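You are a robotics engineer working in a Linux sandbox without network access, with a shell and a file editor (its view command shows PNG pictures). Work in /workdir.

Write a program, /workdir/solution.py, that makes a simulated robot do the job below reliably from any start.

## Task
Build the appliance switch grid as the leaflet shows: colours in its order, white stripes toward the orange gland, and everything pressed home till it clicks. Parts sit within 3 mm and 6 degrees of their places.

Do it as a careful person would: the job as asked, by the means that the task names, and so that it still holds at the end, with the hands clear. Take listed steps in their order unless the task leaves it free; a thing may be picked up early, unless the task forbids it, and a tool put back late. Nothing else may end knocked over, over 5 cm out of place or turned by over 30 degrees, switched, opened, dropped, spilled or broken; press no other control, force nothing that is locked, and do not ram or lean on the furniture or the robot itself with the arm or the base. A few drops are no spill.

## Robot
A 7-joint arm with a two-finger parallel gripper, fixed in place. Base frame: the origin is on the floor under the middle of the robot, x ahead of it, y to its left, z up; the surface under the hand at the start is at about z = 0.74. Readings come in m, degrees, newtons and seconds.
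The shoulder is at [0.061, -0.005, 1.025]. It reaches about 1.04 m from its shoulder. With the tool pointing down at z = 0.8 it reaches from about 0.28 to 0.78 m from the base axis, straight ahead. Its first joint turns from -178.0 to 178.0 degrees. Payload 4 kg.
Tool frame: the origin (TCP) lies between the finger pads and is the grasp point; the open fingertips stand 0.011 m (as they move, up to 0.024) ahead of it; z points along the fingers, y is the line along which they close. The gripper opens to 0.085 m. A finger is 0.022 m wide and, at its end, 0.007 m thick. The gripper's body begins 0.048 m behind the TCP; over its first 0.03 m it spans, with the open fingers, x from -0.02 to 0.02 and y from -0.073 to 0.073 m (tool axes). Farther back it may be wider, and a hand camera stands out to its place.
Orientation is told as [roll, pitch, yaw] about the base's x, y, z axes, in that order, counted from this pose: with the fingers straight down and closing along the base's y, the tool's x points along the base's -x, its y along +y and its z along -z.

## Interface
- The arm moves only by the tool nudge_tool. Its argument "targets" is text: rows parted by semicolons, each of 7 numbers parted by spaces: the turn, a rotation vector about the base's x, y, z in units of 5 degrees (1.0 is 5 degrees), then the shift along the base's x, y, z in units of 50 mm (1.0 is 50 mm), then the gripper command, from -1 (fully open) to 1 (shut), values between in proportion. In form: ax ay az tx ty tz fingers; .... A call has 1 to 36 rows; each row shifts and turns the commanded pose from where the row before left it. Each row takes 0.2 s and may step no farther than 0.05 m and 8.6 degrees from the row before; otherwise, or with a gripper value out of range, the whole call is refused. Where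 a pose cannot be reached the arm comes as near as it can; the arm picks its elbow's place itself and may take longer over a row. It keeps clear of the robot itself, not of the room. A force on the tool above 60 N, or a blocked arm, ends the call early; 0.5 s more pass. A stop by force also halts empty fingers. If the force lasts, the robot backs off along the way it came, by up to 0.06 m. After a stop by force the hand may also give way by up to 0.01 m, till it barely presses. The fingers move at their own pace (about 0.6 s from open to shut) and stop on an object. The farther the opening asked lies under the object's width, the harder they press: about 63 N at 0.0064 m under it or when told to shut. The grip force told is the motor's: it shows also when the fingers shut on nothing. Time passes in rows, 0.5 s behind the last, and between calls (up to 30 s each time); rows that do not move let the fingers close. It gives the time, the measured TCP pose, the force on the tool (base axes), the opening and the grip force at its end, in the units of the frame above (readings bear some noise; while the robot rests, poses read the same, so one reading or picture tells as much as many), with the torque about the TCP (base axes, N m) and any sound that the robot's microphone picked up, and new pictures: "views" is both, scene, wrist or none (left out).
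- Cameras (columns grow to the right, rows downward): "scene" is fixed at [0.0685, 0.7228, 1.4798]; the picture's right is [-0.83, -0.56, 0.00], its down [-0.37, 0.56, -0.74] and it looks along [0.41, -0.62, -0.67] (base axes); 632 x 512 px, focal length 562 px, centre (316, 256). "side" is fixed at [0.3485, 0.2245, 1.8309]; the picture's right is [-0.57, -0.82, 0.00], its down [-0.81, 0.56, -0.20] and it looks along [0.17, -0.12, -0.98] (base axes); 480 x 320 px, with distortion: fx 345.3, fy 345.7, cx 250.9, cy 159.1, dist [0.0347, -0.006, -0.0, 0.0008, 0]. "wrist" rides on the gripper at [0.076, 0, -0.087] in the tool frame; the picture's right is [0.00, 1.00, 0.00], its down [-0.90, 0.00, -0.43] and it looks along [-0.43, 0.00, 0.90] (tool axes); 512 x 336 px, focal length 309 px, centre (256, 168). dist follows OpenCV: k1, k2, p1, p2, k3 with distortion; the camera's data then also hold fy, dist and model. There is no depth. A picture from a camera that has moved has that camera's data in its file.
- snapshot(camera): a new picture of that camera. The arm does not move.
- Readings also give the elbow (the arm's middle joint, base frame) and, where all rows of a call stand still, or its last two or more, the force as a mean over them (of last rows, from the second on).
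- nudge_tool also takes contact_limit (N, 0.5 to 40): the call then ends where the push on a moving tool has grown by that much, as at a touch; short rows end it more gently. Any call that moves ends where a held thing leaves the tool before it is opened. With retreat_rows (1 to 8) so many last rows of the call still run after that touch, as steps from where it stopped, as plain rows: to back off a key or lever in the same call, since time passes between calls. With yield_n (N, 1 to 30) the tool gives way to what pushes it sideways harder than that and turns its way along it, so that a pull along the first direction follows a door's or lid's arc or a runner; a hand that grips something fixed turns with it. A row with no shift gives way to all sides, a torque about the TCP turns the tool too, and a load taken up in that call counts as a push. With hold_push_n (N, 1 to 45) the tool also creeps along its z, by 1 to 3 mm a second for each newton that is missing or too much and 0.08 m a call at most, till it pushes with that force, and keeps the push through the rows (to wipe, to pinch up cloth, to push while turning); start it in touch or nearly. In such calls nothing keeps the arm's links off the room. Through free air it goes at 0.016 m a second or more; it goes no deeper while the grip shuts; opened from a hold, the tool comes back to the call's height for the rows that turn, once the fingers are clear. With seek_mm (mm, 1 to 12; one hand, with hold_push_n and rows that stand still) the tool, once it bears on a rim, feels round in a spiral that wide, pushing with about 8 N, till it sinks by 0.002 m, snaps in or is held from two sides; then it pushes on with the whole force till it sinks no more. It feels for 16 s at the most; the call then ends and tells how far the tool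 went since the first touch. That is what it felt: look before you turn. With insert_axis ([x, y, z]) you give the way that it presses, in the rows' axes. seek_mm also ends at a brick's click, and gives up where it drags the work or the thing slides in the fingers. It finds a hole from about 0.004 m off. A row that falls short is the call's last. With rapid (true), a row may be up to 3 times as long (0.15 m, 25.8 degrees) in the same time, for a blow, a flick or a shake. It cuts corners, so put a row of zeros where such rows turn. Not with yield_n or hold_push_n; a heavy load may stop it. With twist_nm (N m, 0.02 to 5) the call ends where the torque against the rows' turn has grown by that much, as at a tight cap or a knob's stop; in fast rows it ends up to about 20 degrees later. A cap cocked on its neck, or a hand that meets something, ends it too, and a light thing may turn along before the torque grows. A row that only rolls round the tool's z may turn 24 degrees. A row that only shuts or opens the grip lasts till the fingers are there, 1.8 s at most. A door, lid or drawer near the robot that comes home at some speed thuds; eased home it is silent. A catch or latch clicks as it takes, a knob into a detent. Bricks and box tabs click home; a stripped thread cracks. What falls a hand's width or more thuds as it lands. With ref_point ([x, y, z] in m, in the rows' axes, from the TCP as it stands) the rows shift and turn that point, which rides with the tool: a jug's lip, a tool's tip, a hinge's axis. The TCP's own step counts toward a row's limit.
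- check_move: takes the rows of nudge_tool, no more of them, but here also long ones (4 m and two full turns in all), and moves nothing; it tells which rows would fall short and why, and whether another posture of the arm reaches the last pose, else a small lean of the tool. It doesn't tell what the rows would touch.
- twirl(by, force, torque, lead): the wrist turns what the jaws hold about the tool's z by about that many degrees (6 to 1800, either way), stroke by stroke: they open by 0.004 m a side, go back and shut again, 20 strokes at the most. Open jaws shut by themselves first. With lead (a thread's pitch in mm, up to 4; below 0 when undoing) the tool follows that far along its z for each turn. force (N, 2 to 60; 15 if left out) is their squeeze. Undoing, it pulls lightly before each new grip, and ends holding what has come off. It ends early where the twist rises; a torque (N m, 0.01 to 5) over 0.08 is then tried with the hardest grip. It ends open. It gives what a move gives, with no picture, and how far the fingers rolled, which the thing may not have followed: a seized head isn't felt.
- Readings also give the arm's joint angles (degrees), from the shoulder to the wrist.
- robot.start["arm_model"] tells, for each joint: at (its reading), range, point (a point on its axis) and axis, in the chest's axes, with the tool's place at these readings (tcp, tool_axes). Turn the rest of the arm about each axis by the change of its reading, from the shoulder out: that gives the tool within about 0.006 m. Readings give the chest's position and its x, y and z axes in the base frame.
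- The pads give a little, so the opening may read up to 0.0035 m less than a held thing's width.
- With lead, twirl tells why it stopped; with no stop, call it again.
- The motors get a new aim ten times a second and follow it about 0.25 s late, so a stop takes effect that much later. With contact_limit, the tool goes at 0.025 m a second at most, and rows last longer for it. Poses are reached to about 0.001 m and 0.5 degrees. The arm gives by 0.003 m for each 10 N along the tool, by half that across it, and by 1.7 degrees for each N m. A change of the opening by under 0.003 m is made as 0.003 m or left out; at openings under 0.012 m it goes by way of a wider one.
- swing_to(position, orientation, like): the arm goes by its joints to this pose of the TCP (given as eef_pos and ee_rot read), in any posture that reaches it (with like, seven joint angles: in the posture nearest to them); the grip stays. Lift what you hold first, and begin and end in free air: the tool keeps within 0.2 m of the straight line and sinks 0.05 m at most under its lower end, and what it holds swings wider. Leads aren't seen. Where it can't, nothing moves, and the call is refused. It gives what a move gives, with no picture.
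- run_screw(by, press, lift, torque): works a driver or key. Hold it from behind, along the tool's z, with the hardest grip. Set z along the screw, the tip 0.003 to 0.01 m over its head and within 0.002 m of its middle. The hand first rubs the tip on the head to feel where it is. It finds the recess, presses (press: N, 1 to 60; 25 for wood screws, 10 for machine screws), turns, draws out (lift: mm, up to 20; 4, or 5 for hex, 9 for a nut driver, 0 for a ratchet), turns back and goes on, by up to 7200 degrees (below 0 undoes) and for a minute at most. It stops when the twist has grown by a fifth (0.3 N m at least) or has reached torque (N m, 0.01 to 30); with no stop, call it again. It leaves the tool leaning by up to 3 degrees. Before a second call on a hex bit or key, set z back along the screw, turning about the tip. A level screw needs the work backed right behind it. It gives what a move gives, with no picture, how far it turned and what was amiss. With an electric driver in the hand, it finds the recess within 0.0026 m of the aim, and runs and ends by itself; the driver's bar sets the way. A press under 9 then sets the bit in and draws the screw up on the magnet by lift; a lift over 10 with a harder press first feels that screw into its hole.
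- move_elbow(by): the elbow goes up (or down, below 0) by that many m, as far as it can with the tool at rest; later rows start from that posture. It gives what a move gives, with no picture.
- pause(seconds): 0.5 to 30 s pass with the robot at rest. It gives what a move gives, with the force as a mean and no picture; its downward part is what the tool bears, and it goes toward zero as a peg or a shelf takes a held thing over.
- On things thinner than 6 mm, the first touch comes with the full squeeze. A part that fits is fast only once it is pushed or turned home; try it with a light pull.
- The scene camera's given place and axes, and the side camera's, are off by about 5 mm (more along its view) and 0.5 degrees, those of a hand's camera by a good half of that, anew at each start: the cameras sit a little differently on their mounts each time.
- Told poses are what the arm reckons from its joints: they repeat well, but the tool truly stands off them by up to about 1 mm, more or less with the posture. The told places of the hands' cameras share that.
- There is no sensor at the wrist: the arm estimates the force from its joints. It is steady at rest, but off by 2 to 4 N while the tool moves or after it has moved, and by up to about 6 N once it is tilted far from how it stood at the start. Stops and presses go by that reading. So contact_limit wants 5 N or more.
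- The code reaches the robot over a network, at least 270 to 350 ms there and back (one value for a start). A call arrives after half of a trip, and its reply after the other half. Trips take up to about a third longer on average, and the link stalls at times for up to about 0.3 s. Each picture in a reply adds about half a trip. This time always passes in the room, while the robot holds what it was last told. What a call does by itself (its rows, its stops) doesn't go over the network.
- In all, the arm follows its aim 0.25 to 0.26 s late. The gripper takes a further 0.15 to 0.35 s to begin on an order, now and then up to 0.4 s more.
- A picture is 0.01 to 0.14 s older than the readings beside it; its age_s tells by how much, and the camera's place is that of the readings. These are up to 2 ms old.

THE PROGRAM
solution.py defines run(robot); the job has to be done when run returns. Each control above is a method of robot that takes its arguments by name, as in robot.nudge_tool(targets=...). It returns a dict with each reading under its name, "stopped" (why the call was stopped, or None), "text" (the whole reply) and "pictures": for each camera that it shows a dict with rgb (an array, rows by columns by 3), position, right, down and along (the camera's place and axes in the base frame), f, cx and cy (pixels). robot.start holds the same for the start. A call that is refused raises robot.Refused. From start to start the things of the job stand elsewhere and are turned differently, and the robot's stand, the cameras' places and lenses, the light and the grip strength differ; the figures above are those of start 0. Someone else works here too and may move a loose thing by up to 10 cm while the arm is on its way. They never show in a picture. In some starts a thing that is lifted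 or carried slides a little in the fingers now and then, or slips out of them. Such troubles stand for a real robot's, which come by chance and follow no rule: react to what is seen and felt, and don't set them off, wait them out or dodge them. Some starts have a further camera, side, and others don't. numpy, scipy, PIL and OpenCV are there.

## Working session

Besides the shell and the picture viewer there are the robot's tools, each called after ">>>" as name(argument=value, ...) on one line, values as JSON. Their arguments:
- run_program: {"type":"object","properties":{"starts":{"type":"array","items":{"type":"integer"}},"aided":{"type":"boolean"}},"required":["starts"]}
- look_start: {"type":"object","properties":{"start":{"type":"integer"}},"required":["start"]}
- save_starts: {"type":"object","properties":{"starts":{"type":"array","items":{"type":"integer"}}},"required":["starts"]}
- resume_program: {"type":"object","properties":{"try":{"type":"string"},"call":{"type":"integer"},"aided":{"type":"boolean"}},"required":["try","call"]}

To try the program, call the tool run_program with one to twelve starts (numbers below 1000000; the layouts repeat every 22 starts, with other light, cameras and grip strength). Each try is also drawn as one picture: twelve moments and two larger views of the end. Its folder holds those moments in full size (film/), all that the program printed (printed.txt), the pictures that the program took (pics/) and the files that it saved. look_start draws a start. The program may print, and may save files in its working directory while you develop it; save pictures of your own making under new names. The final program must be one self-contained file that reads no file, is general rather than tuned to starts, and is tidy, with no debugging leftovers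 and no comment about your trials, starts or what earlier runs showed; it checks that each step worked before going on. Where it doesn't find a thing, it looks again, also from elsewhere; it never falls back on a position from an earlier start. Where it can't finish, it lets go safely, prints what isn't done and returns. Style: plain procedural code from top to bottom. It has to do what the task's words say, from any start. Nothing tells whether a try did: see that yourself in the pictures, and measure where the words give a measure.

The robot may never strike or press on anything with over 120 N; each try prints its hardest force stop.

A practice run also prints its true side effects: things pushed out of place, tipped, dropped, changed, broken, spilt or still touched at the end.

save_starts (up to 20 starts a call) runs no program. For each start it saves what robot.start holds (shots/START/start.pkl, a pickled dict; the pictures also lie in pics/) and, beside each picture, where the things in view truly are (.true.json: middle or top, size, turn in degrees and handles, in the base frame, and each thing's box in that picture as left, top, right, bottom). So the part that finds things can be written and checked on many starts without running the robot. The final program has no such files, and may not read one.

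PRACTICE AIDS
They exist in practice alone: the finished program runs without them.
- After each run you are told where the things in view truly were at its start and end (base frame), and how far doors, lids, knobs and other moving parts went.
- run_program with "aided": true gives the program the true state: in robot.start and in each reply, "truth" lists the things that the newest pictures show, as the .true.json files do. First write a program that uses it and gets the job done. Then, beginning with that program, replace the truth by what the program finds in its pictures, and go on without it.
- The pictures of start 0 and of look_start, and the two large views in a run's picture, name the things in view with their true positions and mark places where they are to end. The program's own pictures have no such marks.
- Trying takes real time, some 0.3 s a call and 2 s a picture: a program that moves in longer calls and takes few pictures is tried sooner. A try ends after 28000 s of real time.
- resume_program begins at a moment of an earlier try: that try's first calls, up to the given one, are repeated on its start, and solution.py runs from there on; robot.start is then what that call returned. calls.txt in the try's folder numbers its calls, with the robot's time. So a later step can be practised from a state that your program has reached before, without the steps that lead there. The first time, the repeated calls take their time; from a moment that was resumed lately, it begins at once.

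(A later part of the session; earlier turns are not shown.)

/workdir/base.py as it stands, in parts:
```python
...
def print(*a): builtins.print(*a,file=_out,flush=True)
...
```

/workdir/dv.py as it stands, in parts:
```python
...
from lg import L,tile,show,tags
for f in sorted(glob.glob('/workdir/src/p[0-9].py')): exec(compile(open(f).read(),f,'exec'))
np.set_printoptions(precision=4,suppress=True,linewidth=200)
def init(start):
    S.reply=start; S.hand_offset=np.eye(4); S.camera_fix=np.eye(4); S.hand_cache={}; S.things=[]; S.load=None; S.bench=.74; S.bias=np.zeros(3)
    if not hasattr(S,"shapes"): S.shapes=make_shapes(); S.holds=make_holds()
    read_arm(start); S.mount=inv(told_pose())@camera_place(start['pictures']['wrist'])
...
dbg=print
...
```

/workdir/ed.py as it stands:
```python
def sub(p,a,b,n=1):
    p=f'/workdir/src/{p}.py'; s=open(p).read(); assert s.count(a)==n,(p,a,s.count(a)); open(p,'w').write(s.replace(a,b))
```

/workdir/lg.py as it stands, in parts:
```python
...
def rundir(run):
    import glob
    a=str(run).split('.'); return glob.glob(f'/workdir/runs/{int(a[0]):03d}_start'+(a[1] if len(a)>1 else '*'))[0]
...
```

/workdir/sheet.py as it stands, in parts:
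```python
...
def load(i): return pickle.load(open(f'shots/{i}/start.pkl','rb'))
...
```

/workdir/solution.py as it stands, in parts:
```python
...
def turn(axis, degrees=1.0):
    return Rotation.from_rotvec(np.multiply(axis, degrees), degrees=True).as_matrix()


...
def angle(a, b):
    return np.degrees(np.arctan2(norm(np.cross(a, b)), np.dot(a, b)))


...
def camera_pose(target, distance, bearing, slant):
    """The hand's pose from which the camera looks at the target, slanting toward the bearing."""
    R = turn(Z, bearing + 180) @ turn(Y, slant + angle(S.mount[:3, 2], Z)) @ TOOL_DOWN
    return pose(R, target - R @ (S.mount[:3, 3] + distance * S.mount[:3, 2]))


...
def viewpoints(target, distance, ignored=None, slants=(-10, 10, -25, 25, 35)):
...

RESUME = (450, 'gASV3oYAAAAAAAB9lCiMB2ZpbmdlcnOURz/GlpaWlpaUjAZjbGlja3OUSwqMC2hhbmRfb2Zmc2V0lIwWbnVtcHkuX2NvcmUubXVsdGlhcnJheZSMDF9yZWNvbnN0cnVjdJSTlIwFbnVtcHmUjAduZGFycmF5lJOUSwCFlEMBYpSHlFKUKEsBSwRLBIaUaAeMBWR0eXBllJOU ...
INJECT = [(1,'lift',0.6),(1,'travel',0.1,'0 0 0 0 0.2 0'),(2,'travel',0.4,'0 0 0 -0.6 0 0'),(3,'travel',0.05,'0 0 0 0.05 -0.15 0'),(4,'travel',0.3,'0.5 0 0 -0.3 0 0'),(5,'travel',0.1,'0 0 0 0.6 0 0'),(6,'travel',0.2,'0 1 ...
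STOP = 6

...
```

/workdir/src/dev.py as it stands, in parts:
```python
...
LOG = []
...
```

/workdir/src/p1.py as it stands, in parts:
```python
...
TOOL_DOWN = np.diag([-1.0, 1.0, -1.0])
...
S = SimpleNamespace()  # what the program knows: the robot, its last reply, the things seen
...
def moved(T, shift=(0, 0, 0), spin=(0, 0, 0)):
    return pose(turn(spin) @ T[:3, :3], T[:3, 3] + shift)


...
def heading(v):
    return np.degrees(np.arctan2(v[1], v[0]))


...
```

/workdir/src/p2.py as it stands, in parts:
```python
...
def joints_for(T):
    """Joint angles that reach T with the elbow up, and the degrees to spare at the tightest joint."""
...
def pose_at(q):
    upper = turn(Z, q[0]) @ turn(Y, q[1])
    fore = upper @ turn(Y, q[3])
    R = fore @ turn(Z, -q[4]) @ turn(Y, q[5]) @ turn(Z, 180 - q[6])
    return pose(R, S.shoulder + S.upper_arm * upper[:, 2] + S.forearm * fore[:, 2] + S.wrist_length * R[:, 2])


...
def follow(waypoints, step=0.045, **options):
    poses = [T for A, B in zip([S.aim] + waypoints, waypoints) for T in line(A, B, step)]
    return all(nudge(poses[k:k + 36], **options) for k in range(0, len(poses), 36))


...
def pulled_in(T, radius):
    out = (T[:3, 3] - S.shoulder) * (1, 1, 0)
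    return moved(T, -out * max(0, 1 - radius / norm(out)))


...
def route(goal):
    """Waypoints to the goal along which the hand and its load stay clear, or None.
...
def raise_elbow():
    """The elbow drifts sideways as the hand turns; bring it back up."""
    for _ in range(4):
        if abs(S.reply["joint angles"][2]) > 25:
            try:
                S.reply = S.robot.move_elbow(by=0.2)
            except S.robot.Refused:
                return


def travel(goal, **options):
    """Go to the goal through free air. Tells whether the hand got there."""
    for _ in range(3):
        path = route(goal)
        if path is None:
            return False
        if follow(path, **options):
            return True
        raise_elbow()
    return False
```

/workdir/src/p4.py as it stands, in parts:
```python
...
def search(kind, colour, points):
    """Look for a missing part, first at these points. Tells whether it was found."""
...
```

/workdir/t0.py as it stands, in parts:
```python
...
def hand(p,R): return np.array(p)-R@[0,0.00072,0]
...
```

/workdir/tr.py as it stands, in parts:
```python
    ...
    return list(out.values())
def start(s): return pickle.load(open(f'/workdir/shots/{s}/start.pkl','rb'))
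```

```bash
cd /workdir; cat src/p6.py; cat lg.py sm.sh ev.py
```

```text
# ---------------------------------------------------------------- picking up and putting down

def name_of(thing):
    return f"{thing.colour} {thing.kind}"


def let_go(gap):
    """Open the fingers and draw the hand back along them."""
    if S.load is not None:
        S.load.T, S.load.range, S.load = hand() @ S.load.held, np.inf, None
    set_opening(gap)
    follow([backed(S.aim, APPROACH)])


def lift():
    """Raise the held part, first drawing it out from under whatever overhangs it."""
    points = apply(S.aim @ S.load.held, S.shapes[S.load.kind].points)

    def room(shift, things):
        return min(room_around(points + shift + height * Z, 0, things) for height in np.arange(0.004, 0.05, 0.004))

    if room(0, [t for t in others() if room_around(points, 0, [t]) > 0.003]) < 0.003:
        shifts = [distance * turn(Z, yaw) @ X for distance in (0, 0.01, 0.02, 0.035) for yaw in range(0, 360, 30)]
        shift = max(shifts, key=lambda shift: min(room(shift, others()), 0.006) - 0.05 * norm(shift))
        dbg("  draw out", shift * 1000)
        follow([moved(S.aim, 0.004 * Z), moved(S.aim, shift + 0.004 * Z)], 0.01)
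    follow([moved(S.aim, 0.05 * Z)])


def pick_up(thing, grip):
    """Grip the thing after a last look at it, and lift it. Tells whether it is in the hand."""
    hold, shape = grip.hold, S.shapes[thing.kind]
    S.fingers = finger_command(hold.gap)
    if not travel(backed(grip.H, APPROACH)):
        return False
    raise_elbow()
    view = take_view()
    take_in(view, spared=thing)
    if thing.fixed:
        there = stands_in_rack(thing, view)
    else:
        thing.T, _ = fit(shape, thing.T, [thing.view, view], others(thing), (3, 3, 0, 0, 0, 5), (5, 4, 3, 2))
        thing.T, support = fit(shape, thing.T, [view], others(thing), (0.3, 0.3, 0, 0, 0, 0.5), (3, 2, 1.5))
        _, filled, _ = agreement(view, thing, clutter(view, thing.kind, thing.colour, 0, thing))
        there = support > 0.3 and filled > (0.3 if thing.kind == "fuse" else 0.5)
        dbg("last look", round(support, 2), round(float(filled), 2))
    H = thing.T @ grip.twin @ grip.G
    dbg("  shift", (H - grip.H)[:3, 3] * 1000, "turn", turn_between(grip.H, H))
    thing.tumbled = False
    if not there or hand_room(H, hold.gap, others(thing))[0] < 0:
        return False
    follow([backed(H, 0.03)])
    follow([H], 0.004, contact_limit=8)
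    miss = (inv(hand()) @ H)[:3, 3]
    if miss[2] < 0.0025:
        set_opening(0)
    dbg("  miss", miss * 1000, "gap", opening())
    if abs(opening() - hold.width) > 0.002:
        let_go(hold.gap)
        return False
    thing.T, thing.fixed = thing.T @ grip.twin, False
    thing.held, thing.hold, thing.trail = moved(inv(grip.G), miss * (1, 0, 1)), hold, []
    S.load = thing
    lift()
    return True


def measure_load(view):
    """Fit the held part where it sits between the pads; it may have slid or turned there."""
    load, shape, axes = S.load, S.shapes[S.load.kind], view.hand[:3, :3]
    spread, starts = (3, 0.15, 2, 0.2, 3, 0.2), itertools.product(range(-12, 13, 3), range(-6, 13, 3), (0, -12, 12))
    if load.kind in ROUND:  # too little shows of these for more than a slide straight down
        spread, starts = (0.2, 0.1, 0.2, 0.2, 0.5, 0.2), [(*(-slide * axes[2, ::2]), 0) for slide in range(-3, 10)]
    best = -1, 0, None
    for x, z, spin in starts:
        R = turn(Y, spin)
        start = pose(R, (x * MM, 0, z * MM) + (np.eye(3) - R) @ apply(load.held, load.hold.centre)) @ load.held
        T, support = fit(shape, view.hand @ start, [view], (), spread, (5, 4, 3, 2, 1.5), axes)
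        change = inv(view.hand) @ T
        doubt = norm((change - load.held)[:3, 3]) / 0.05 + norm(turn_between(load.held, change)) / 150
        best = max(best, (support - doubt, support, change), key=lambda entry: entry[0])
    _, support, change = best
    dbg("  load", round(support, 2), (change - load.held)[:3, 3] * 1000, turn_between(load.held, change))
    if support > 0.4:
        load.held = change
    load.T = view.hand @ load.held
    return support > 0.4


def put_down(goal):
    """Set the held part on the bench: at about this pose, or else wherever there is room."""
    load = S.load
    for attempt in range(4):
        goal = rest_for_load() if goal is None else goal
        if goal is not None and travel(moved(goal @ inv(load.held), 0.05 * Z)):
            margin = 0.006 if measure_load(take_view()) else 0.025
            H = goal @ inv(load.held)
            follow([moved(H, (margin + 0.006) * Z)])
            follow([moved(H, -margin * Z)], 0.003, contact_limit=6)
            dbg("  down at", (hand() - H)[:3, 3] * 1000)
            if (hand() - H)[2, 3] < margin or attempt == 3:
                let_go(load.hold.gap)
                load.T = goal
                return
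        if goal is not None:
            S.bare &= norm((BENCH_GRID - goal[:3, 3])[..., :2], axis=2) > 0.03
        goal = None
    raise Stuck(f"there is no place to put the {name_of(load)} down")


def find_dropped():
    """Clear the hand, and look for the part back along the way that it was carried."""
    load, S.load = S.load, None
    points = [S.aim[:3, 3]] + [point for leg in load.trail[::-1] for point in leg]
    follow([moved(S.aim, 0.06 * Z)])
    if hasattr(load, "slot"):  # a fuse may have dropped back into its hole
        load.T, load.fixed = S.rack.T @ load.slot, True
        if look_at(load):
            return
    forget(load)
    search(load.kind, load.colour, points)


# ---------------------------------------------------------------- fitting a part in its place

def sight_error(view, centre, radius=0.05):
    """The small shift by which the assembly, around the centre, shows off its known pose in this view."""
    edges = [outline(view, S.shapes[t.kind], t.T, [u for u in S.things if u is not t]) for t in S.assembly]
    points, along = (np.concatenate(column) for column in zip(*edges))
    nearness = 1 / (1 + (norm(points - centre, axis=1) / radius) ** 2)
    so_far, error = np.zeros(6), np.eye(4)
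    for reach in (5, 4, 3, 2, 1.5):
        offset, weight, slope = match_edges(view, apply(error, points), along, reach)
        rows = motion_rows(slope, points - centre)
        so_far += robust_step(rows, offset, weight * nearness, reach, (1.5, 1.5, 0.7, 0.1, 0.1, 0.3), so_far)
        R = turn(so_far[3:])
        error = pose(R, centre - R @ centre + so_far[:3] * MM)
    dbg("  sight", so_far, len(points))
    return error


def stripe_side(view, T):
    """How much whiter the rocker of the switch at T is at its +y end than at its -y end, as a logarithm."""
    patch = np.mgrid[-4:4.1:0.5, 5:7.1:0.5, 16:17][..., 0].transpose(1, 2, 0) * MM
    ends = [sample(view.rgb, project(view, apply(T, patch * (1, side, 1)))).min(axis=2).mean() for side in (1, -1)]
    return np.log((ends[0] + 4) / (ends[1] + 4))


def push(force, seat, rows=8, **options):
    """Push toward the seat with this force."""
    nudge([S.aim] * rows, hold_push_n=force, insert_axis=[float(v) for v in -seat[:3, 2]], **options)


def height_over(seat):
    return (hand() @ S.load.held - seat)[2, 3]


def aim_at(seat, height):
    """Hover over the seat, look at the part and the assembly together, and give the seat as it shows."""
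    load = S.load
    H = moved(seat @ inv(load.held), height * Z)
    if not over_box(S.aim, 0):  # turn the part beside the box, not over it
        way = (S.aim - H)[:3, 3] * (1, 1, 0)
        stops = [moved(H, share * way) for share in np.linspace(0, 1, 30)]
        beside = [T for T in stops if not over_box(T, S.shapes[load.kind].radius)] + stops[-1:]
        if spare_reach(beside[0]) > 2 and travel(beside[0]):
            raise_elbow()
    if not travel(H):
        return None
    raise_elbow()
    view = take_view()
    if not measure_load(view):
        return None
    if load.kind == "fuse":
        return sight_error(view, apply(seat, ENTRY["fuse"] * Z), 0.008) @ seat
    return sight_error(view, seat[:3, 3]) @ seat


def thread(seat, entry):
    """Lower the held part into its opening until it meets the catch. Gives the seat as it showed, or None."""
    for attempt in range(4):
        seen = aim_at(seat, entry + 0.012)
        if seen is None:
            return None
        H = seen @ inv(S.load.held)
        follow([moved(H, (entry + 0.003) * Z)])
        for limit in (7, 14):  # a lead-in needs some push to steer the hand
            if height_over(seen) > entry - 0.004:
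                follow([moved(H, -0.002 * Z)], 0.003, contact_limit=limit)
                dbg("  touch at", round(height_over(seen) * 1000, 1), (hand() - H)[:2, 3] * 1000)
        if attempt and height_over(seen) > entry - 0.003:
            push(10, seen, seek_mm=3)
            push(2, seen)
            dbg("  sought", round(height_over(seen) * 1000, 1), (hand() - H)[:2, 3] * 1000)
        if height_over(seen) < entry - 0.003:
            return seen
        follow([moved(S.aim, 0.012 * Z)])
    return None


def press(stroke):
    """From a light touch, press straight down, harder each time, until a click.

    The arm is springy: each step also takes out the side force and the lean that the last one caused.
    The press ends if the hand sinks well beyond the stroke, as when the part slides in the fingers.
    """
    start, idle, total = hand(), force(), np.zeros((2, 3))
    outward = (start[:3, 3] - S.shoulder) * (1, 1, 0) / apart(start, pose(p=S.shoulder))
    goals, clicked = [14, 24, 33, 41, 47, 52, 54], False
    while goals and start[2, 3] - hand()[2, 3] < stroke + 0.004:
        goal, felt = goals.pop(0), (force() - idle) * total.any()
        down = (goal - felt[2]) * 0.52 * MM
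        step = np.array([turn_between(hand(), start) + down / MM * 0.1 * np.cross(Z, outward),
                         felt * (1, 1, 0) * 0.4 * MM - down * (Z + 0.25 * outward)])
        send([step / 3] * 3 + [0 * step] * 2)
        total = 0 * total if S.reply["stopped"] else total + step  # a stop takes the load off
        dbg("  push", goal, force() - idle, (hand() - start)[:3, 3] * 1000, turn_between(start, hand()), "snap" in S.reply["text"], S.reply["stopped"] or "")
        if "heard: snap" in S.reply["text"] and not clicked:
            goals, clicked = [min(goal, 40)], True
    if total.any():
        total[1] -= (hand() - start)[2, 3] * Z
        send([-total / 3] * 3)
    S.aim = hand()
    dbg("  eased", force() - idle, (hand() - start)[:3, 3] * 1000)


def look_in_place(kind, seat):
    """Look at the part that was let go at its seat. Gives its pose, or None, and the seat as it shows."""
    view = take_view()
    error = sight_error(view, seat[:3, 3])
    fits = [fit(S.shapes[kind], moved(error @ seat, height * MM * Z), [view], S.assembly, (0.7, 0.7, 2, 0.5, 0.5, 1),
                (5, 4, 3, 2, 1.5)) for height in range(0, 19, 3)]
    T, support = max(fits, key=lambda pair: pair[1] - (pair[0] - seat)[2, 3] / 0.1)
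    dbg("  seated", round(support, 2), (T - error @ seat)[:3, 3] * 1000, turn_between(error @ seat, T))
    return T if support > 0.5 else None, error @ seat


def press_from_above(kind, T, seen):
    """Press the part that stands at T down with the fingertips. Gives how far over its seat it stood."""
    gap, level = PRESS_ON[kind]
    H = pose(turn(Z, heading(S.aim[:3, 0]) + 180) @ TOOL_DOWN, apply(seen, (0, 0, level + tip_ahead(gap))))
    proud = max(0, (T - seen)[2, 3])
    S.fingers = finger_command(gap)
    follow([moved(H, (proud + 0.02) * Z)])
    set_opening(gap)
    follow([moved(H, -0.002 * Z)], 0.003, contact_limit=6)
    height = (hand() - H)[2, 3]
    dbg("  fingertips at", height * 1000)
    if height < ENTRY[kind] - 0.003:
        press(height)
    else:  # it rides on something: draw it over its seat
        follow([moved(S.aim, (seen - T)[:3, 3] * (1, 1, 0), turn_between(T, seen) * Z)], 0.001)
    follow([moved(H, (APPROACH + 0.015) * Z)])
    return height


def lower_plate(seat):
    """The fingers cannot follow the plate down between the switches, so it is let go just above its seat."""
    seen = aim_at(seat, 0.024)
    if seen is not None:
        tips = (seen @ inv(S.load.held))[2, 3] - tip_ahead(opening())
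        H = moved(seen @ inv(S.load.held), (seen[2, 3] + 0.0225 - tips) * Z)
        follow([moved(H, 0.006 * Z)])
        follow([H], 0.003, contact_limit=7)
        dbg("  release at", round(height_over(seen) * 1000, 1), (hand() - H)[:2, 3] * 1000)
    return seen


def fit_in(place):
    """Bring the held part home in its place. Tells whether it is."""
    load, kind, clicks = S.load, S.load.kind, S.clicks
    seat = seat_for(place, load, load.hold, inv(load.held))
    if kind == "switch":
        view = take_view()
        side = stripe_side(view, load.T) if measure_load(view) else 0
        dbg("  stripe", side)
        seat = place.T @ pose(turn(Z, 0 if side > 0 else 180)) if abs(side) > 0.25 else None
    if seat is None:
        return False
    seen = lower_plate(seat) if kind == "plate" else thread(seat, ENTRY[kind])
    if seen is None:
        return False
    if kind not in ("fuse", "plate"):
        press(height_over(seen))
    let_go(load.hold.width + (0.006 if kind == "plate" else 0.009))
    forget(load)
    for _ in range(5):
        T, seen = look_in_place(kind, seat)
        if T is None:
            search(kind, load.colour, [seat[:3, 3]])
            return False
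        proud = (T - seen)[2, 3]
        if proud > 0.0028 or kind != "fuse" and S.clicks == clicks:
            proud = press_from_above(kind, T, seen) + 0.001
        if proud < 0.0028 and (kind == "fuse" or S.clicks > clicks):
            return True
    raise Stuck(f"the {name_of(place)} did not click home")


# ---------------------------------------------------------------- the job

# the height over its seat at which a part enters; the opening and the level at which fingertips can press on it
ENTRY = dict(frame=0.0095, switch=0.024, holder=0.024, fuse=0.0133, cap=0.012, plate=0.006)
PRESS_ON = dict(frame=(0.0494, 0.01), switch=(0.031, 0.003), holder=(0.031, 0.003), fuse=(0, 0.0253), cap=(0, 0.0154),
                plate=(0, 0.016))
FUSE_FOR = dict(green="brown", blue="brown", yellow="black", red="red")


def list_places(order):
    """Every part's place in the box, in the order of the leaflet's steps."""
    def place(kind, colour, x, y, z, site=None):
        T = S.box.T @ pose(turn(Z, -90), np.multiply((x, y, z), MM))
        return SimpleNamespace(kind=kind, colour=colour, T=T, fixed=True, tumbled=False, site=site)

    ys = (42, 14, -14, -42)
    frames = [place("frame", "grey", x, 0, 46) for x in (30, -30)]
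    switches = [place("switch", colour, 30, y, 56, frames[0]) for colour, y in zip(order, ys)]
    holders = [place("holder", "white", -30, y, 56, frames[1]) for y in ys]
    fuses = [place("fuse", FUSE_FOR[colour], -30, y, 56.2, holder) for colour, y, holder in zip(order, ys, holders)]
    caps = [place("cap", "black", -30, y, 69.5, fuse) for y, fuse in zip(ys, fuses)]
    return frames + switches + holders + fuses + caps + [place("plate", "white", 0, 0, 52)]


def next_to_move(place, passed_over, last_seen):
    """A loose part for the place, else one that is in its way, else the plate, under which it may lie."""
    if not loose(place.kind, place.colour) and not search(place.kind, place.colour, last_seen):
        parts = [t for t in loose("plate", "white") if t.T[2, 3] > S.bench + 0.01]
    else:
        parts = loose(place.kind, place.colour)
        gaps = [(norm(middle(t) - middle(parts[0])) - S.shapes[t.kind].radius, t) for t in others() if not t.fixed]
        parts += [t for gap, t in sorted(gaps, key=lambda pair: pair[0]) if gap < 0.12]
    for thing in parts:
        if not any(thing is other for other in passed_over):
            return thing
    raise Stuck(f"a {name_of(place)} cannot be {'gripped' if passed_over else 'found'}")


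def choose(place):
    """The part to move next, freshly seen, with a grip on it and its goal."""
    passed_over, last_seen = [], [middle(t) for t in S.things if t.kind == "stand"]
    for _ in range(12):
        thing = next_to_move(place, passed_over, last_seen)
        if look_at(thing):
            if thing.kind == "cap":
                find_open_end(thing)
            grip, goal = plan_move(thing, place if name_of(thing) == name_of(place) else None)
            if grip is not None:
                return thing, grip, goal
            passed_over.append(thing)
        else:
            forget(thing)
            last_seen = [middle(thing) + shift for shift in (0, 0.1 * X, 0.1 * Y, -0.1 * X, -0.1 * Y)]
    raise Stuck(f"a {name_of(place)} cannot be made out")


def install(place):
    for _ in range(14):
        thing, grip, goal = choose(place)
        dbg(name_of(thing), middle(thing), "tilt", round(angle(thing.T[:3, 2], Z)), "merit", round(getattr(thing, "merit", 0), 2), "grip", round(grip.hold.width * 1000), round(tilt(grip.H)), round(grip.cost, 2), "final" if goal is None else (goal[:3, 3], round(angle(goal[:3, 2], Z)), round(tilt(goal @ grip.G))))
        try:
            if pick_up(thing, grip) and goal is None and fit_in(place):
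                S.things.append(place)
                S.assembly.append(place)
                return
            if S.load is not None:
                put_down(goal)
        except Dropped:
            print(f"The {name_of(thing)} slipped out of the fingers.")
            find_dropped()
    raise Stuck(f"the {name_of(place)} would not go in")


def set_up(robot):
    S.robot, S.reply, S.fingers, S.clicks = robot, robot.start, -1.0, 0
    S.hand_offset, S.camera_fix, S.hand_cache = np.eye(4), np.eye(4), {}
    S.things, S.load, S.bench, S.bare = [], None, 0.74, np.zeros(BENCH_GRID.shape[:2], bool)
    S.shapes = make_shapes()
    S.holds = make_holds()
    S.mount = inv(told_pose()) @ camera_place(robot.start["pictures"]["wrist"])
    S.sightings, S.bias, S.aim, S.places = [], np.zeros(3), told_pose(), []
    read_arm(robot.start)


def clear_hand():
    """Put down whatever is still held, and rise clear of the work."""
    try:
        if S.load is not None:
            follow([moved(S.aim, 0.05 * Z)])
            put_down(None)
    except (Stuck, Dropped, S.robot.Refused):
        S.load = None
        follow([moved(S.aim, -0.3 * Z)], 0.003, contact_limit=6)
        let_go(opening() + 0.01)
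    follow([moved(S.aim, 0.08 * Z)])


def run(robot):
    set_up(robot)
    try:
        S.places = list_places(survey())
        while S.places:
            install(S.places[0])
            S.places.pop(0)
        print("The switch grid is built.")
    except (Stuck, robot.Refused) as reason:
        print(f"Stopped: {reason}. Not fitted: {', '.join(map(name_of, S.places)) or 'everything'}.")
    clear_hand()
import pickle,sys,numpy as np,cv2
def rundir(run):
    import glob
    a=str(run).split('.'); return glob.glob(f'/workdir/runs/{int(a[0]):03d}_start'+(a[1] if len(a)>1 else '*'))[0]
def L(run):
    import glob
    return pickle.load(open(rundir(run)+'/log.pkl','rb'))
def show(run,idx,out='v/a.png',sc=1.5,cols=3,crop=None,rot=False,cam='wrist'):
    log=L(run) if not isinstance(run,list) else run; ims=[]
    for i in idx:
        im=log[i]['pictures'][cam]['rgb']
        if crop: im=im[crop[1]:crop[3],crop[0]:crop[2]]
        if rot: im=im[::-1,::-1]
        im=cv2.resize(np.ascontiguousarray(im),None,fx=sc,fy=sc,interpolation=cv2.INTER_CUBIC)
        cv2.putText(im,f"{i} {log[i]['tag']}",(4,16),0,0.55,(255,255,0),1); ims.append(im)
    tile(ims,out,cols)
def tile(ims,out,cols):
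    H=max(i.shape[0] for i in ims);W=max(i.shape[1] for i in ims)
    ims=[np.pad(i,((0,H-i.shape[0]),(0,W-i.shape[1]),(0,0))) for i in ims]
    while len(ims)%cols: ims.append(np.zeros_like(ims[0]))
    cv2.imwrite(out,np.vstack([np.hstack(ims[i:i+cols]) for i in range(0,len(ims),cols)])[:,:,::-1])
def tags(run): return [(i,r['tag']) for i,r in enumerate(L(run)) if r.get('pictures')]
#!/bin/bash
# compact view of a run: sm.sh RUN [from-call]
python3 - "$@" <<'PY'
import sys,glob,re
a=sys.argv[1].split('.'); d=glob.glob(f'/workdir/runs/{int(a[0]):03d}_start'+(a[1] if len(a)>1 else '*'))[0]; lo=int(sys.argv[2]) if len(sys.argv)>2 else 0; hi=int(sys.argv[3]) if len(sys.argv)>3 else 9999
out=[];n=0
for l in open(d+'/out.txt'):
    m=re.match(r'\[(\d+)\] (.*)',l.rstrip())
    if not m: out.append('\n'+l.rstrip()[:200]); continue
    n=int(m[1]); t=re.sub(r'\s+',' ',m[2]).replace('[ ','[').replace('array','').strip()
    if not lo<=n<=hi or t.startswith(('shift','eased','bo-mi','sight','plain')): continue
    if t.startswith('push'):
        if 'True' in t or 'stop' in t: out.append(' |click@'+t.split()[1]+(' blocked' if 'stop' in t else ''))
        continue
    t=re.sub(r'(-?\d+\.\d{3,})',lambda k:'%.2f'%float(k[1]),t)
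    if t.startswith(('load','seated')): t=re.sub(r'(-?\d+\.\d+)',lambda k:'%.1f'%float(k[1]),t)
    if t.startswith('miss'): t='gap '+t.split()[-1] if abs(float(re.findall(r'-?\d+\.\d*',t)[2]))<1.2 else t
    if t.startswith(('gap','miss','stripe')): continue
    v=[float(x) for x in re.findall(r'-?\d+\.?\d*',t)]
    if t.startswith('last look') and v[0]>.6 and v[1]>.7: continue
    if t.startswith('in rack') and v[0]>.6: continue
    if t.startswith('load') and v[0]>.6 and max(map(abs,v[1:4]))<1.6 and max(map(abs,v[4:]))<2.5: continue
    if t.startswith('seated') and v[0]>.6 and max(map(abs,v[1:]))<1.3: out.append(' ok'); continue
    if t.startswith('down at') and abs(v[2])<1.5: continue
    if t.startswith('touch at'): t='touch '+t.split()[2]
    if t.startswith('====='): out.append(f'\n[{n}] #{t.split()[1]} t{v[-1]:.0f}'); continue
    if ' merit ' in t: out.append(' >'+re.sub(r'[\[\](),]','',t).replace('tilt ','t').replace('merit ','m').replace('grip ','g').replace(' 0.',' .').replace('switch ','').replace('white ','').replace('grey ','')); continue
    out.append((f'\n[{n}] ' if not m[2].startswith(('  ','last','in rack')) else ' |')+t[:260])
print(''.join(out))
PY
# ev.py RUN[.START] ... : only the unusual events of runs
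import sys,glob,re
for arg in sys.argv[1:]:
  a=arg.split('.')
  for d in sorted(glob.glob(f'/workdir/runs/{int(a[0]):03d}_start'+(a[1] if len(a)>1 else '*'))):
    out=[];kind='';picks=0;tot=0;cur='';mx=0
    for l in open(d+'/out.txt'):
        m=re.match(r'\[(\d+)\] (.*)',l.rstrip())
        if not m: out.append(l.strip()[:160]); continue
        n=int(m[1]); t=re.sub(r'\s+',' ',m[2]).replace('[ ','[').replace(' ]',']').replace('array','').strip()
        v=[float(x) for x in re.findall(r'-?\d+\.?\d*(?:e-?\d+)?',t)]
        r=lambda: re.sub(r'(-?\d+\.\d+)',lambda k:'%.1f'%float(k[1]),t)
        e=None
        if t.startswith('====='):
            if picks>3: out.append(f'{kind} {picks} picks')
            kind=t.split()[2]; picks=0
        elif ' merit ' in t:
            picks+=1; tot+=1; cur=t; mer=float(t.split('merit ')[1].split()[0]); tl=float(t.split('tilt ')[1].split()[0])
            if 0<mer<1.45 or tl not in (0,85): e=re.sub(r'[\[\](),]','',t)
        elif t.startswith('last look'): e=r() if v[0]<.55 or v[1]<.65 else None
        elif t.startswith('in rack'): e=r() if v[0]<.6 else None
        elif t.startswith('load'): e=r() if v[0]<.55 or max(map(abs,v[1:4]))>3.2 or max(map(abs,v[4:]))>4 else None
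        elif t.startswith('seated'): e=r() if v[0]<.6 or max(map(abs,v[1:]))>2.5 else None
        elif t.startswith('down at'): e=r() if abs(v[2])>2.6 else None
        elif t.startswith('touch at'): e=r() if v[0]>dict(frame=4,switch=19,holder=19,fuse=3,cap=6).get(kind,5) else None
        elif t.startswith('push'):
            if 'True' in t and v[0]>41: e=f'click@{v[0]:.0f}'
        elif t.startswith('stripe'): e=r() if abs(v[0])<.45 else None
        elif t.startswith('miss'): e=t if abs(v[2])>2.2 else None
        elif t.startswith('fingertips'): e=r() if kind!='plate' or abs(v[0])>2 else None
        elif t.startswith('release'): e=r() if abs(v[0]-10)>2.5 else None
        elif t.startswith('fuses'): e=t if not(min(v)<.16 and max(v)>.9 and .28<sorted(v)[1] and sorted(v)[2]<.65) else None
        elif t.startswith(('shift','eased','bo-mi','sight',"['green', 'blue', 'yellow', 'red']")): pass
        elif t.startswith('real time'): e=f'{tot} picks, real {v[0]:.0f}'
        else: e=t.replace(' slipped out of the fingers.',' SLIP').replace('The ','')
        if e: out.append(f'[{n} {kind[:2]}] {e}')
    print('==',d.split('/')[-1],' | '.join(out))
```

```bash
cd /workdir; awk '$1>=498 && $1<=540' runs/028_start0/moves.txt | sed -e 's/F \[[^]]*\]//' | cut -c1-210
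```

```text
498 send<set_opening<pick_up  1121.2 [0.6708, -0.168, 0.7768] [0.3, -25.2, 81.0]  g 0.0061 61.6 q [-18, 66, 22, 52, -44, 79, -53] 
499 send<lift<pick_up  1122.5 [0.6707, -0.1678, 0.8274] [0.3, -25.1, 81.0]  g 0.0061 61.1 q [-17, 62, 24, 50, -44, 83, -56] 
500 send<travel<put_down  1130.7 [0.5485, -0.1627, 0.8233] [-0.4, 25.1, -115.8]  g 0.0061 61.2 q [-45, 46, -20, 90, -13, 48, 104] 
501 send<travel<put_down  1133.8 [0.5493, -0.1629, 0.8134] [-0.1, 64.9, -115.9]  g 0.0061 61.2 q [-68, 72, -37, 80, -26, 62, 128] 
502 take_view<put_down  1133.8 [0.5493, -0.1629, 0.8134] [-0.1, 64.9, -115.9]  g 0.0061 61.2 q [-68, 72, -37, 80, -26, 62, 128] ['taken']
503 send<put_down  1135.3 [0.5491, -0.1632, 0.7785] [0.1, 64.9, -115.8]  g 0.0061 61.4 q [-68, 75, -37, 79, -25, 61, 130] 
504 send<put_down {'contact_limit': 6} 1137.8 [0.5489, -0.1621, 0.7645] [0.0, 65.3, -115.6]  g 0.0061 61.5 q [-67, 77, -36, 78, -25, 61, 131] ['stopped in row 7: the force on the tool changed by as much as was 
505 send<set_opening<let_go<put_down  1139.3 [0.5493, -0.1628, 0.7644] [-0.6, 64.8, -116.1]  g 0.016 0.1 q [-67, 77, -36, 78, -25, 61, 130] 
506 send<let_go<put_down  1140.6 [0.5316, -0.1994, 0.7833] [-0.6, 64.8, -116.1]  g 0.016 0.1 q [-70, 76, -35, 75, -23, 67, 129] 
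507 send<travel<view_from<views_around<study<look_at<c  1146.5 [0.5425, -0.1366, 0.8421] [-0.1, 15.2, 164.2]  g 0.016 0.1 q [-7, 31, 11, 109, -15, 25, 14] 
508 send<set_opening<view_from<views_around<study<look  1148.6 [0.5425, -0.1367, 0.8419] [-0.1, 15.1, 164.2]  g 0.0851 0.1 q [-7, 31, 11, 109, -15, 25, 14] 
509 take_view<view_from<views_around<study<look_at<cho  1148.6 [0.5425, -0.1367, 0.8419] [-0.1, 15.1, 164.2]  g 0.0851 0.1 q [-7, 31, 11, 109, -15, 25, 14] ['taken']
510 send<travel<view_from<views_around<study<look_at<c  1155.0 [0.512, -0.0694, 0.8723] [0.2, 50.4, 124.5]  g 0.0851 0.2 q [65, 55, 68, 127, -15, 6, -59] 
511 raise_elbow<view_from<views_around<study<look_at<c {'by': 0.2} 1160.1 [0.5123, -0.0701, 0.8721] [0.1, 50.5, 124.5]  g 0.0851 0.1 q [41, 37, 26, 127, 82, 33, -153] ['out of reach, approached as far as the ar
512 raise_elbow<view_from<views_around<study<look_at<c {'by': 0.2} 1161.4 [0.5122, -0.0699, 0.8719] [0.1, 50.5, 124.5]  g 0.0851 0.1 q [35, 36, 19, 126, 84, 37, -154] ['out of reach, approached as far as the ar
513 take_view<view_from<views_around<study<look_at<cho  1161.4 [0.5122, -0.0699, 0.8719] [0.1, 50.5, 124.5]  g 0.0851 0.1 q [35, 36, 19, 126, 84, 37, -154] ['taken']
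514 send<travel<view_from<views_around<study<look_at<c  1170.2 [0.3646, 0.0271, 0.8297] [-41.7, 5.6, -175.3]  g 0.0851 0.0 q [-66, 51, -51, 124, -1, 35, 30] 
515 send<travel<view_from<views_around<study<look_at<c  1173.7 [0.5049, -0.1663, 0.8168] [-0.3, 50.4, -156.0]  g 0.0851 0.0 q [-86, 64, -56, 124, 20, -2, 61] 
516 raise_elbow<view_from<views_around<study<look_at<c {'by': 0.2} 1178.2 [0.505, -0.165, 0.8167] [-0.2, 50.3, -156.0]  g 0.0851 0.1 q [-58, 45, -12, 125, 82, -39, -10] ['out of reach, approached as far as the 
517 take_view<view_from<views_around<study<look_at<cho  1178.2 [0.505, -0.165, 0.8167] [-0.2, 50.3, -156.0]  g 0.0851 0.1 q [-58, 45, -12, 125, 82, -39, -10] ['taken']
518 send<travel<view_from<view_of<look_at<choose  1187.2 [0.6742, -0.2735, 0.9176] [-0.5, 0.7, 156.1]  g 0.0851 0.0 q [-12, 60, 42, 37, 143, -89, -166] 
519 raise_elbow<view_from<view_of<look_at<choose {'by': 0.2} 1189.1 [0.6741, -0.274, 0.9173] [-0.5, 0.7, 156.1]  g 0.0851 0.1 q [-18, 57, 20, 37, 162, -86, -173] ['out of reach, approached as far as the arm can
520 take_view<view_from<view_of<look_at<choose  1189.1 [0.6741, -0.274, 0.9173] [-0.5, 0.7, 156.1]  g 0.0851 0.1 q [-18, 57, 20, 37, 162, -86, -173] ['taken']
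521 send<travel<pick_up  1197.4 [0.667, -0.2685, 0.8257] [0.3, 4.9, 135.2]  g 0.016 0.0 q [0, 66, 62, 58, 124, -76, -174] 
522 raise_elbow<pick_up {'by': 0.2} 1198.5 [0.667, -0.2685, 0.8262] [0.3, 4.9, 135.3]  g 0.016 0.0 q [0, 66, 62, 58, 124, -76, -174] ['out of reach, approached as far as the arm can: row 1']
523 raise_elbow<pick_up {'by': 0.2} 1199.6 [0.6669, -0.2685, 0.826] [0.3, 4.9, 135.3]  g 0.016 0.0 q [0, 66, 62, 58, 124, -76, -174] ['out of reach, approached as far as the arm can: row 1']
524 raise_elbow<pick_up {'by': 0.2} 1200.8 [0.667, -0.2685, 0.8261] [0.3, 4.9, 135.3]  g 0.016 0.1 q [0, 66, 62, 58, 124, -76, -174] ['out of reach, approached as far as the arm can: row 1']
525 raise_elbow<pick_up {'by': 0.2} 1201.9 [0.667, -0.2685, 0.8261] [0.3, 4.9, 135.3]  g 0.016 0.1 q [0, 66, 62, 58, 124, -76, -174] ['out of reach, approached as far as the arm can: row 1']
526 take_view<pick_up  1201.9 [0.667, -0.2685, 0.8261] [0.3, 4.9, 135.3]  g 0.016 0.1 q [0, 66, 62, 58, 124, -76, -174] ['taken']
527 send<pick_up  1203.6 [0.6681, -0.2696, 0.8114] [-0.2, 5.0, 134.7]  g 0.016 0.2 q [0, 67, 61, 58, 123, -74, -174] 
528 send<pick_up {'contact_limit': 8} 1206.0 [0.6694, -0.2702, 0.7805] [-0.1, 5.0, 134.7]  g 0.016 0.1 q [0, 70, 60, 59, 122, -72, -173] 
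529 send<set_opening<pick_up  1207.5 [0.6695, -0.2704, 0.7811] [-0.2, 5.0, 134.7]  g 0.0061 61.2 q [0, 69, 60, 59, 122, -72, -173] 
530 send<lift<pick_up  1208.8 [0.6695, -0.2708, 0.8312] [-0.1, 5.0, 134.7]  g 0.0061 61.7 q [-1, 66, 62, 57, 124, -77, -175] 
531 send<travel<aim_at<thread<fit_in  1211.2 [0.6686, -0.2636, 0.8358] [-0.1, -0.2, 133.6]  g 0.0061 60.8 q [-1, 80, 97, 49, 92, -101, -175] ['out of reach, approached as far as the arm can: row 5 (row 5: joint
532 raise_elbow<travel<aim_at<thread<fit_in {'by': 0.2} 1212.5 [0.6685, -0.2635, 0.8366] [-0.2, -0.1, 133.5]  g 0.0061 61.4 q [-1, 79, 95, 49, 94, -100, -175] ['out of reach, approached as far as the arm can: r
533 raise_elbow<travel<aim_at<thread<fit_in {'by': 0.2} 1213.6 [0.6685, -0.2636, 0.8364] [-0.1, -0.1, 133.5]  g 0.0061 61.2 q [-1, 79, 95, 49, 94, -100, -175] ['out of reach, approached as far as the arm can: r
534 raise_elbow<travel<aim_at<thread<fit_in {'by': 0.2} 1214.7 [0.6685, -0.2636, 0.8364] [-0.2, -0.1, 133.5]  g 0.0061 61.7 q [-1, 79, 95, 49, 94, -100, -175] ['out of reach, approached as far as the arm can: r
535 raise_elbow<travel<aim_at<thread<fit_in {'by': 0.2} 1215.9 [0.6685, -0.2636, 0.8364] [-0.2, -0.1, 133.5]  g 0.0061 61.3 q [-1, 79, 95, 49, 94, -100, -175] ['out of reach, approached as far as the arm can: r
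536 send<travel<aim_at<thread<fit_in  1217.3 [0.6686, -0.2621, 0.8397] [0.0, 0.3, 133.0]  g 0.0061 61.1 q [-1, 80, 98, 49, 91, -102, -175] ['out of reach, approached as far as the arm can: row 3 (row 3: joint 7
537 raise_elbow<travel<aim_at<thread<fit_in {'by': 0.2} 1218.6 [0.6688, -0.2619, 0.8401] [-0.1, 0.3, 133.1]  g 0.0061 61.3 q [0, 79, 96, 49, 93, -101, -175] ['out of reach, approached as far as the arm can: row
538 raise_elbow<travel<aim_at<thread<fit_in {'by': 0.2} 1219.7 [0.6687, -0.262, 0.8398] [-0.1, 0.2, 133.1]  g 0.0061 61.0 q [0, 79, 96, 49, 93, -101, -175] ['out of reach, approached as far as the arm can: row 
539 raise_elbow<travel<aim_at<thread<fit_in {'by': 0.2} 1220.9 [0.6687, -0.262, 0.8399] [-0.1, 0.2, 133.1]  g 0.0061 60.7 q [0, 79, 96, 49, 93, -101, -175] ['out of reach, approached as far as the arm can: row 
540 raise_elbow<travel<aim_at<thread<fit_in {'by': 0.2} 1222.0 [0.6687, -0.262, 0.8399] [-0.1, 0.2, 133.1]  g 0.0061 61.6 q [0, 79, 96, 49, 93, -101, -175] ['out of reach, approached as far as the arm can: row 
```

```bash
cd /workdir; python3 - <<'E'
import glob,re,numpy as np
for d in sorted(glob.glob('runs/02[56]_*')):
    Q=[]
    for l in open(d+'/moves.txt'):
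        m=re.search(r' q \[([^\]]*)\]',l)
        if m: Q.append([int(x) for x in m[1].split(',')])
    Q=np.array(Q); print(d[5:],len(Q),'q3',Q[:,2].min(),Q[:,2].max(),'q5',Q[:,4].min(),Q[:,4].max(),'q6',Q[:,5].min(),Q[:,5].max(),'n(q6<20)',(Q[:,5]<20).sum(),'q7',Q[:,6].min(),Q[:,6].max(), 'oor',sum('reach' in l for l in open(d+'/moves.txt')))
E
python3 -c "
import pickle;s=pickle.load(open('/workdir/shots/0/start.pkl','rb'));print(s['arm_model']['range']); print(s.keys())"
```

```text
025_start0 645 q3 -50 70 q5 -38 34 q6 13 96 n(q6<20) 9 q7 -120 132 oor 12
025_start2 696 q3 -78 62 q5 -102 42 q6 5 88 n(q6<20) 24 q7 -146 150 oor 23
025_start3 744 q3 -62 69 q5 -84 82 q6 6 95 n(q6<20) 13 q7 -156 158 oor 37
025_start4 645 q3 -44 81 q5 -99 52 q6 14 99 n(q6<20) 11 q7 -140 140 oor 15
026_start10 258 q3 -39 47 q5 -36 55 q6 12 87 n(q6<20) 8 q7 -127 123 oor 11
026_start5 722 q3 -55 70 q5 -59 75 q6 -14 95 n(q6<20) 28 q7 -138 166 oor 40
026_start6 725 q3 -63 68 q5 -92 91 q6 3 89 n(q6<20) 19 q7 -155 156 oor 34
026_start7 937 q3 -72 69 q5 -88 75 q6 6 97 n(q6<20) 47 q7 -143 148 oor 102
026_start8 696 q3 -63 51 q5 -52 52 q6 10 97 n(q6<20) 9 q7 -120 124 oor 26
026_start9 712 q3 -60 43 q5 -57 34 q6 14 89 n(q6<20) 9 q7 -121 131 oor 25
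[[-175.0, 175.0], [-126.0, 126.0], [-175.0, 175.0], [2.0, 145.0], [-175.0, 175.0], [-117.0, 117.0], [-175.0, 175.0]]
dict_keys(['stopped', 'text', 'clock', 'eef_pos', 'ee_rot', 'wrist_force', 'ft_torque', 'finger_gap', 'finger_force', 'joint angles', 'elbow', 'chest position', 'chest axes', 'pictures', 'arm_model'])
```

```bash
cd /workdir; python3 - <<'E'
from ed import sub
sub('p2', '''    for _ in range(4):
        if abs(S.reply["joint angles"][2]) > 25:
            try:
                S.reply = S.robot.move_elbow(by=0.2)
            except S.robot.Refused:
                return


def travel(goal, **options):
    """Go to the goal through free air. Tells whether the hand got there."""
    for _ in range(3):
        path = route(goal)
        if path is None:
            return False
        if follow(path, **options):
            return True
        raise_elbow()
    return False
''', '''    before = 180
    while 25 < abs(S.reply["joint angles"][2]) < before - 3 and wrist_bend() > 0:
        before = abs(S.reply["joint angles"][2])
        try:
            S.reply = S.robot.move_elbow(by=0.2)
        except S.robot.Refused:
            return


def wrist_bend():
    return S.reply["joint angles"][5]


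def unwind():
    """Rise into free air and swing the arm back to its plain posture: elbow up, wrist bent forward."""
    follow([moved(S.aim, 0.1 * Z), pulled_in(moved(S.aim, (S.bench + 0.36 - S.aim[2, 3]) * Z), 0.55)])
    bearing = heading(S.aim[:3, 3] - S.shoulder)
    for lean, bend, wrist in ((15, 85, 40), (20, 90, 15), (10, 80, 70), (0, 110, 20)) * bool(S.aim[2, 3] > S.bench + 0.25):
        q = [bearing, lean, 0, bend, 0, wrist, 0]
        H = pose_at(q)
        angles = Rotation.from_matrix(H[:3, :3] @ TOOL_DOWN).as_euler("xyz", degrees=True)
        try:
            S.reply = S.robot.swing_to(position=H[:3, 3].tolist(), orientation=angles.tolist(), like=q)
        except S.robot.Refused as e:
            dbg("refused", e)
            continue
        S.aim = hand()
        dbg("unwound", lean, bend, wrist, S.reply["joint angles"])
        return


def travel(goal):
    """Go to the goal through free air. Tells whether the hand got there."""
    for attempt in range(4):
        path = route(goal)
        if path is None:
            return False
        arrived = follow(path)
        if wrist_bend() < -20 or attempt == 2 and not arrived:
            unwind()
        elif arrived:
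            return True
        raise_elbow()
    return False
''')
E
grep -n "travel(" src/*.py | grep -v "def "; cat ed.py
python3 - <<'E'
import sys; sys.path.insert(0,'/workdir')
from dv import *
st=pickle.load(open('/workdir/shots/0/start.pkl','rb')); init(st)
print(S.shoulder,S.upper_arm,S.forearm,S.wrist_length)
for l,b,w in ((15, 85, 40), (20, 90, 15), (10, 80, 70), (0, 110, 20)):
    print(pose_at([0,l,0,b,0,w,0])[:3,3], joints_for(pose_at([0,l,0,b,0,w,0]))[0])
E
```

```text
src/p4.py:31:    if not travel(H):
src/p4.py:141:    if not travel(moved(H, 0.012 * Z)):
src/p6.py:36:    if not travel(backed(grip.H, APPROACH)):
src/p6.py:97:        if goal is not None and travel(moved(goal @ inv(load.held), 0.05 * Z)):
src/p6.py:168:        if spare_reach(beside[0]) > 2 and travel(beside[0]):
src/p6.py:170:    if not travel(H):
def sub(p,a,b,n=1):
    p=f'/workdir/src/{p}.py'; s=open(p).read(); assert s.count(a)==n,(p,a,s.count(a)); open(p,'w').write(s.replace(a,b))
[ 0.0599 -0.0001  1.0247] 0.42078741663695224 0.3143802792797284 0.3095002100160838
[ 0.6774 -0.0001  1.1395] [ 0. 15.  0. 85. -0. 40.  0.]
[ 0.7528 -0.0001  1.1351] [ 0. 20.  0. 90. -0. 15.  0.]
[ 0.5532 -0.0001  1.1483] [ 0. 10.  0. 80. -0. 70.  0.]
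[ 0.5924 -0.0001  1.139 ] [  0.   0.   0. 110.  -0.  20.   0.]
```

```bash
cd /workdir; cat > mk.py <<'E'
# python3 mk.py [run call] : build solution.py (dev), optionally for resuming
from lg import rundir
import sys,glob,base64,pickle,os
src=''.join(open(f).read() for f in sorted(glob.glob('/workdir/src/p[0-9].py')))
if os.environ.get('TEST'): src+='\n'+open(os.environ['TEST']).read()
res='None'
if len(sys.argv)>2:
    d=rundir(sys.argv[1]); n=int(sys.argv[2]); s=int(d.split('start')[1])
    l0=pickle.load(open(d+'/first.pkl' if os.path.exists(d+'/first.pkl') else f'/workdir/shots/{s}/start.pkl','rb'))
    extra={'arm_model':l0['arm_model'],'pictures':{'wrist':{k:v for k,v in l0['pictures']['wrist'].items() if k!='rgb'}}}
    res=repr((n,base64.b64encode(open(f'{d}/state_{n:04d}.pkl','rb').read()).decode(),base64.b64encode(pickle.dumps(extra)).decode()))
open('/workdir/solution.py','w').write(src+'\nRESUME = '+res+'\nINJECT = '+os.environ.get('INJ','[]')+'\nSTOP = '+os.environ.get('STOP','99')+'\n'+open('/workdir/src/dev.py').read())
E
python3 - <<'E'
from ed import sub
sub('dev', "        LOG.append(dict(robot.start, tag='start'));", "        _pickle.dump(robot.start, open('first.pkl', 'wb')); LOG.append(dict(robot.start, tag='start'));")
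E
ls shots; cat > test_flip.py <<'E'
def list_places(order):
    rng = np.random.default_rng(1)
    old = globals()['unwind']
    for n in range(14):
        target = S.shoulder * (1, 1, 0) + rng.uniform(0.42, 0.62) * turn(Z, rng.uniform(-35, 45)) @ X + (S.bench + 0.01) * Z
        poses = [H for slant in (-10, -30, 25) for H in itertools.islice(viewpoints(target, 0.185, slants=(slant,)), 5)]
        chosen = poses[:1]
        while 0 < len(chosen) < min(3, len(poses)):
            chosen.append(max(poses, key=lambda H: min(angle((H @ S.mount)[:3, 2], (C @ S.mount)[:3, 2]) for C in chosen)))
        for H in chosen:
            ok = travel(H); q1 = S.reply['joint angles']; raise_elbow()
            dbg(n, ok, joints_for(H)[0].round(), np.round(q1), np.round(S.reply['joint angles']))
        if wrist_bend() < 0:  # force a flip
            for _ in range(2):
                S.reply = S.robot.move_elbow(by=0.2)
            dbg('forced', S.reply['joint angles'])
    # forced flips by swinging
    for q in ([0, 20, 0, 90, 0, -15, 0], [20, 20, 0, 90, 60, -15, 100], [-20, 20, 0, 90, -100, -15, -100], [0, 20, 0, 90, 170, -15, 170]):
        H = pose_at(q)
        try:
            unwind()
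            S.reply = S.robot.swing_to(position=H[:3, 3].tolist(), orientation=Rotation.from_matrix(H[:3, :3] @ TOOL_DOWN).as_euler("xyz", degrees=True).tolist(), like=q)
        except S.robot.Refused as e:
            dbg('no', e); continue
        S.aim = hand(); dbg('flipped', S.reply['joint angles'])
        H = camera_pose(S.box.T[:3, 3] + 0.05 * Z, 0.25, heading(S.box.T[:3, 3]) + q[0] * 2, -10)
        dbg(travel(H), S.reply['joint angles'])
    return []
E
TEST=test_flip.py python3 mk.py
```

```text
0
1
10
11
12
13
14
15
16
17
18
19
2
3
4
5
6
7
8
9
```

>>> run_program(starts=[0])

```text
start 0: the program ran to its end; ended at 741 s after 174 calls; force stops 0; side effects: none; picture: runs/029_start0/film.png
truly, at the start (base frame, m): brown fuse middle [0.67, -0.182, 0.753], turned -90.0 degrees; brown fuse middle [0.67, -0.272, 0.753], turned -90.0 degrees; black fuse middle [0.67, -0.137, 0.753], turned -90.0 degrees; red fuse middle [0.67, -0.227, 0.753], turned -90.0 degrees; grid frame middle [0.398, 0.1, 0.745], turned -55.0 degrees; grid frame middle [0.326, 0.326, 0.745], turned -64.0 degrees; washer switch middle [0.317, -0.106, 0.752], turned 86.0 degrees; fridge switch middle [0.602, -0.134, 0.752], turned -165.0 degrees; hood switch middle [0.354, -0.209, 0.752], turned -38.0 degrees; hob switch middle [0.528, -0.206, 0.752], turned 156.0 degrees; fuse holder middle [0.684, -0.062, 0.752], turned -161.0 degrees; fuse holder middle [0.693, 0.15, 0.752], turned -43.0 degrees; fuse holder middle [0.602, -0.246, 0.752], turned 89.0 degrees; fuse holder middle [0.47, -0.29, 0.752], turned -99.0 degrees; fuse cap middle [0.497, 0.221, 0.748], turned 16.0 degrees; fuse cap middle [0.466, 0.274, 0.748], turned -8.0 degrees
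truly, at the end (base frame, m): brown fuse middle [0.67, -0.182, 0.753], turned -90.0 degrees; black fuse middle [0.67, -0.137, 0.753], turned -90.0 degrees; red fuse middle [0.67, -0.227, 0.753], turned -90.0 degrees; grid frame middle [0.398, 0.1, 0.745], turned -55.0 degrees; grid frame middle [0.326, 0.326, 0.745], turned -64.0 degrees; washer switch middle [0.317, -0.106, 0.752], turned 86.0 degrees; fridge switch middle [0.602, -0.134, 0.752], turned -165.0 degrees; hood switch middle [0.354, -0.209, 0.752], turned -38.0 degrees; hob switch middle [0.528, -0.206, 0.752], turned 156.0 degrees; fuse holder middle [0.684, -0.062, 0.752], turned -161.0 degrees; fuse holder middle [0.693, 0.15, 0.752], turned -43.0 degrees; fuse holder middle [0.602, -0.246, 0.752], turned 89.0 degrees; fuse holder middle [0.47, -0.29, 0.752], turned -99.0 degrees; fuse cap middle [0.497, 0.221, 0.748], turned 16.0 degrees; fuse cap middle [0.466, 0.274, 0.748], turned -8.0 degrees; fuse cap middle [0.707, 0.0, 0.748], turned 135.0 degrees
```

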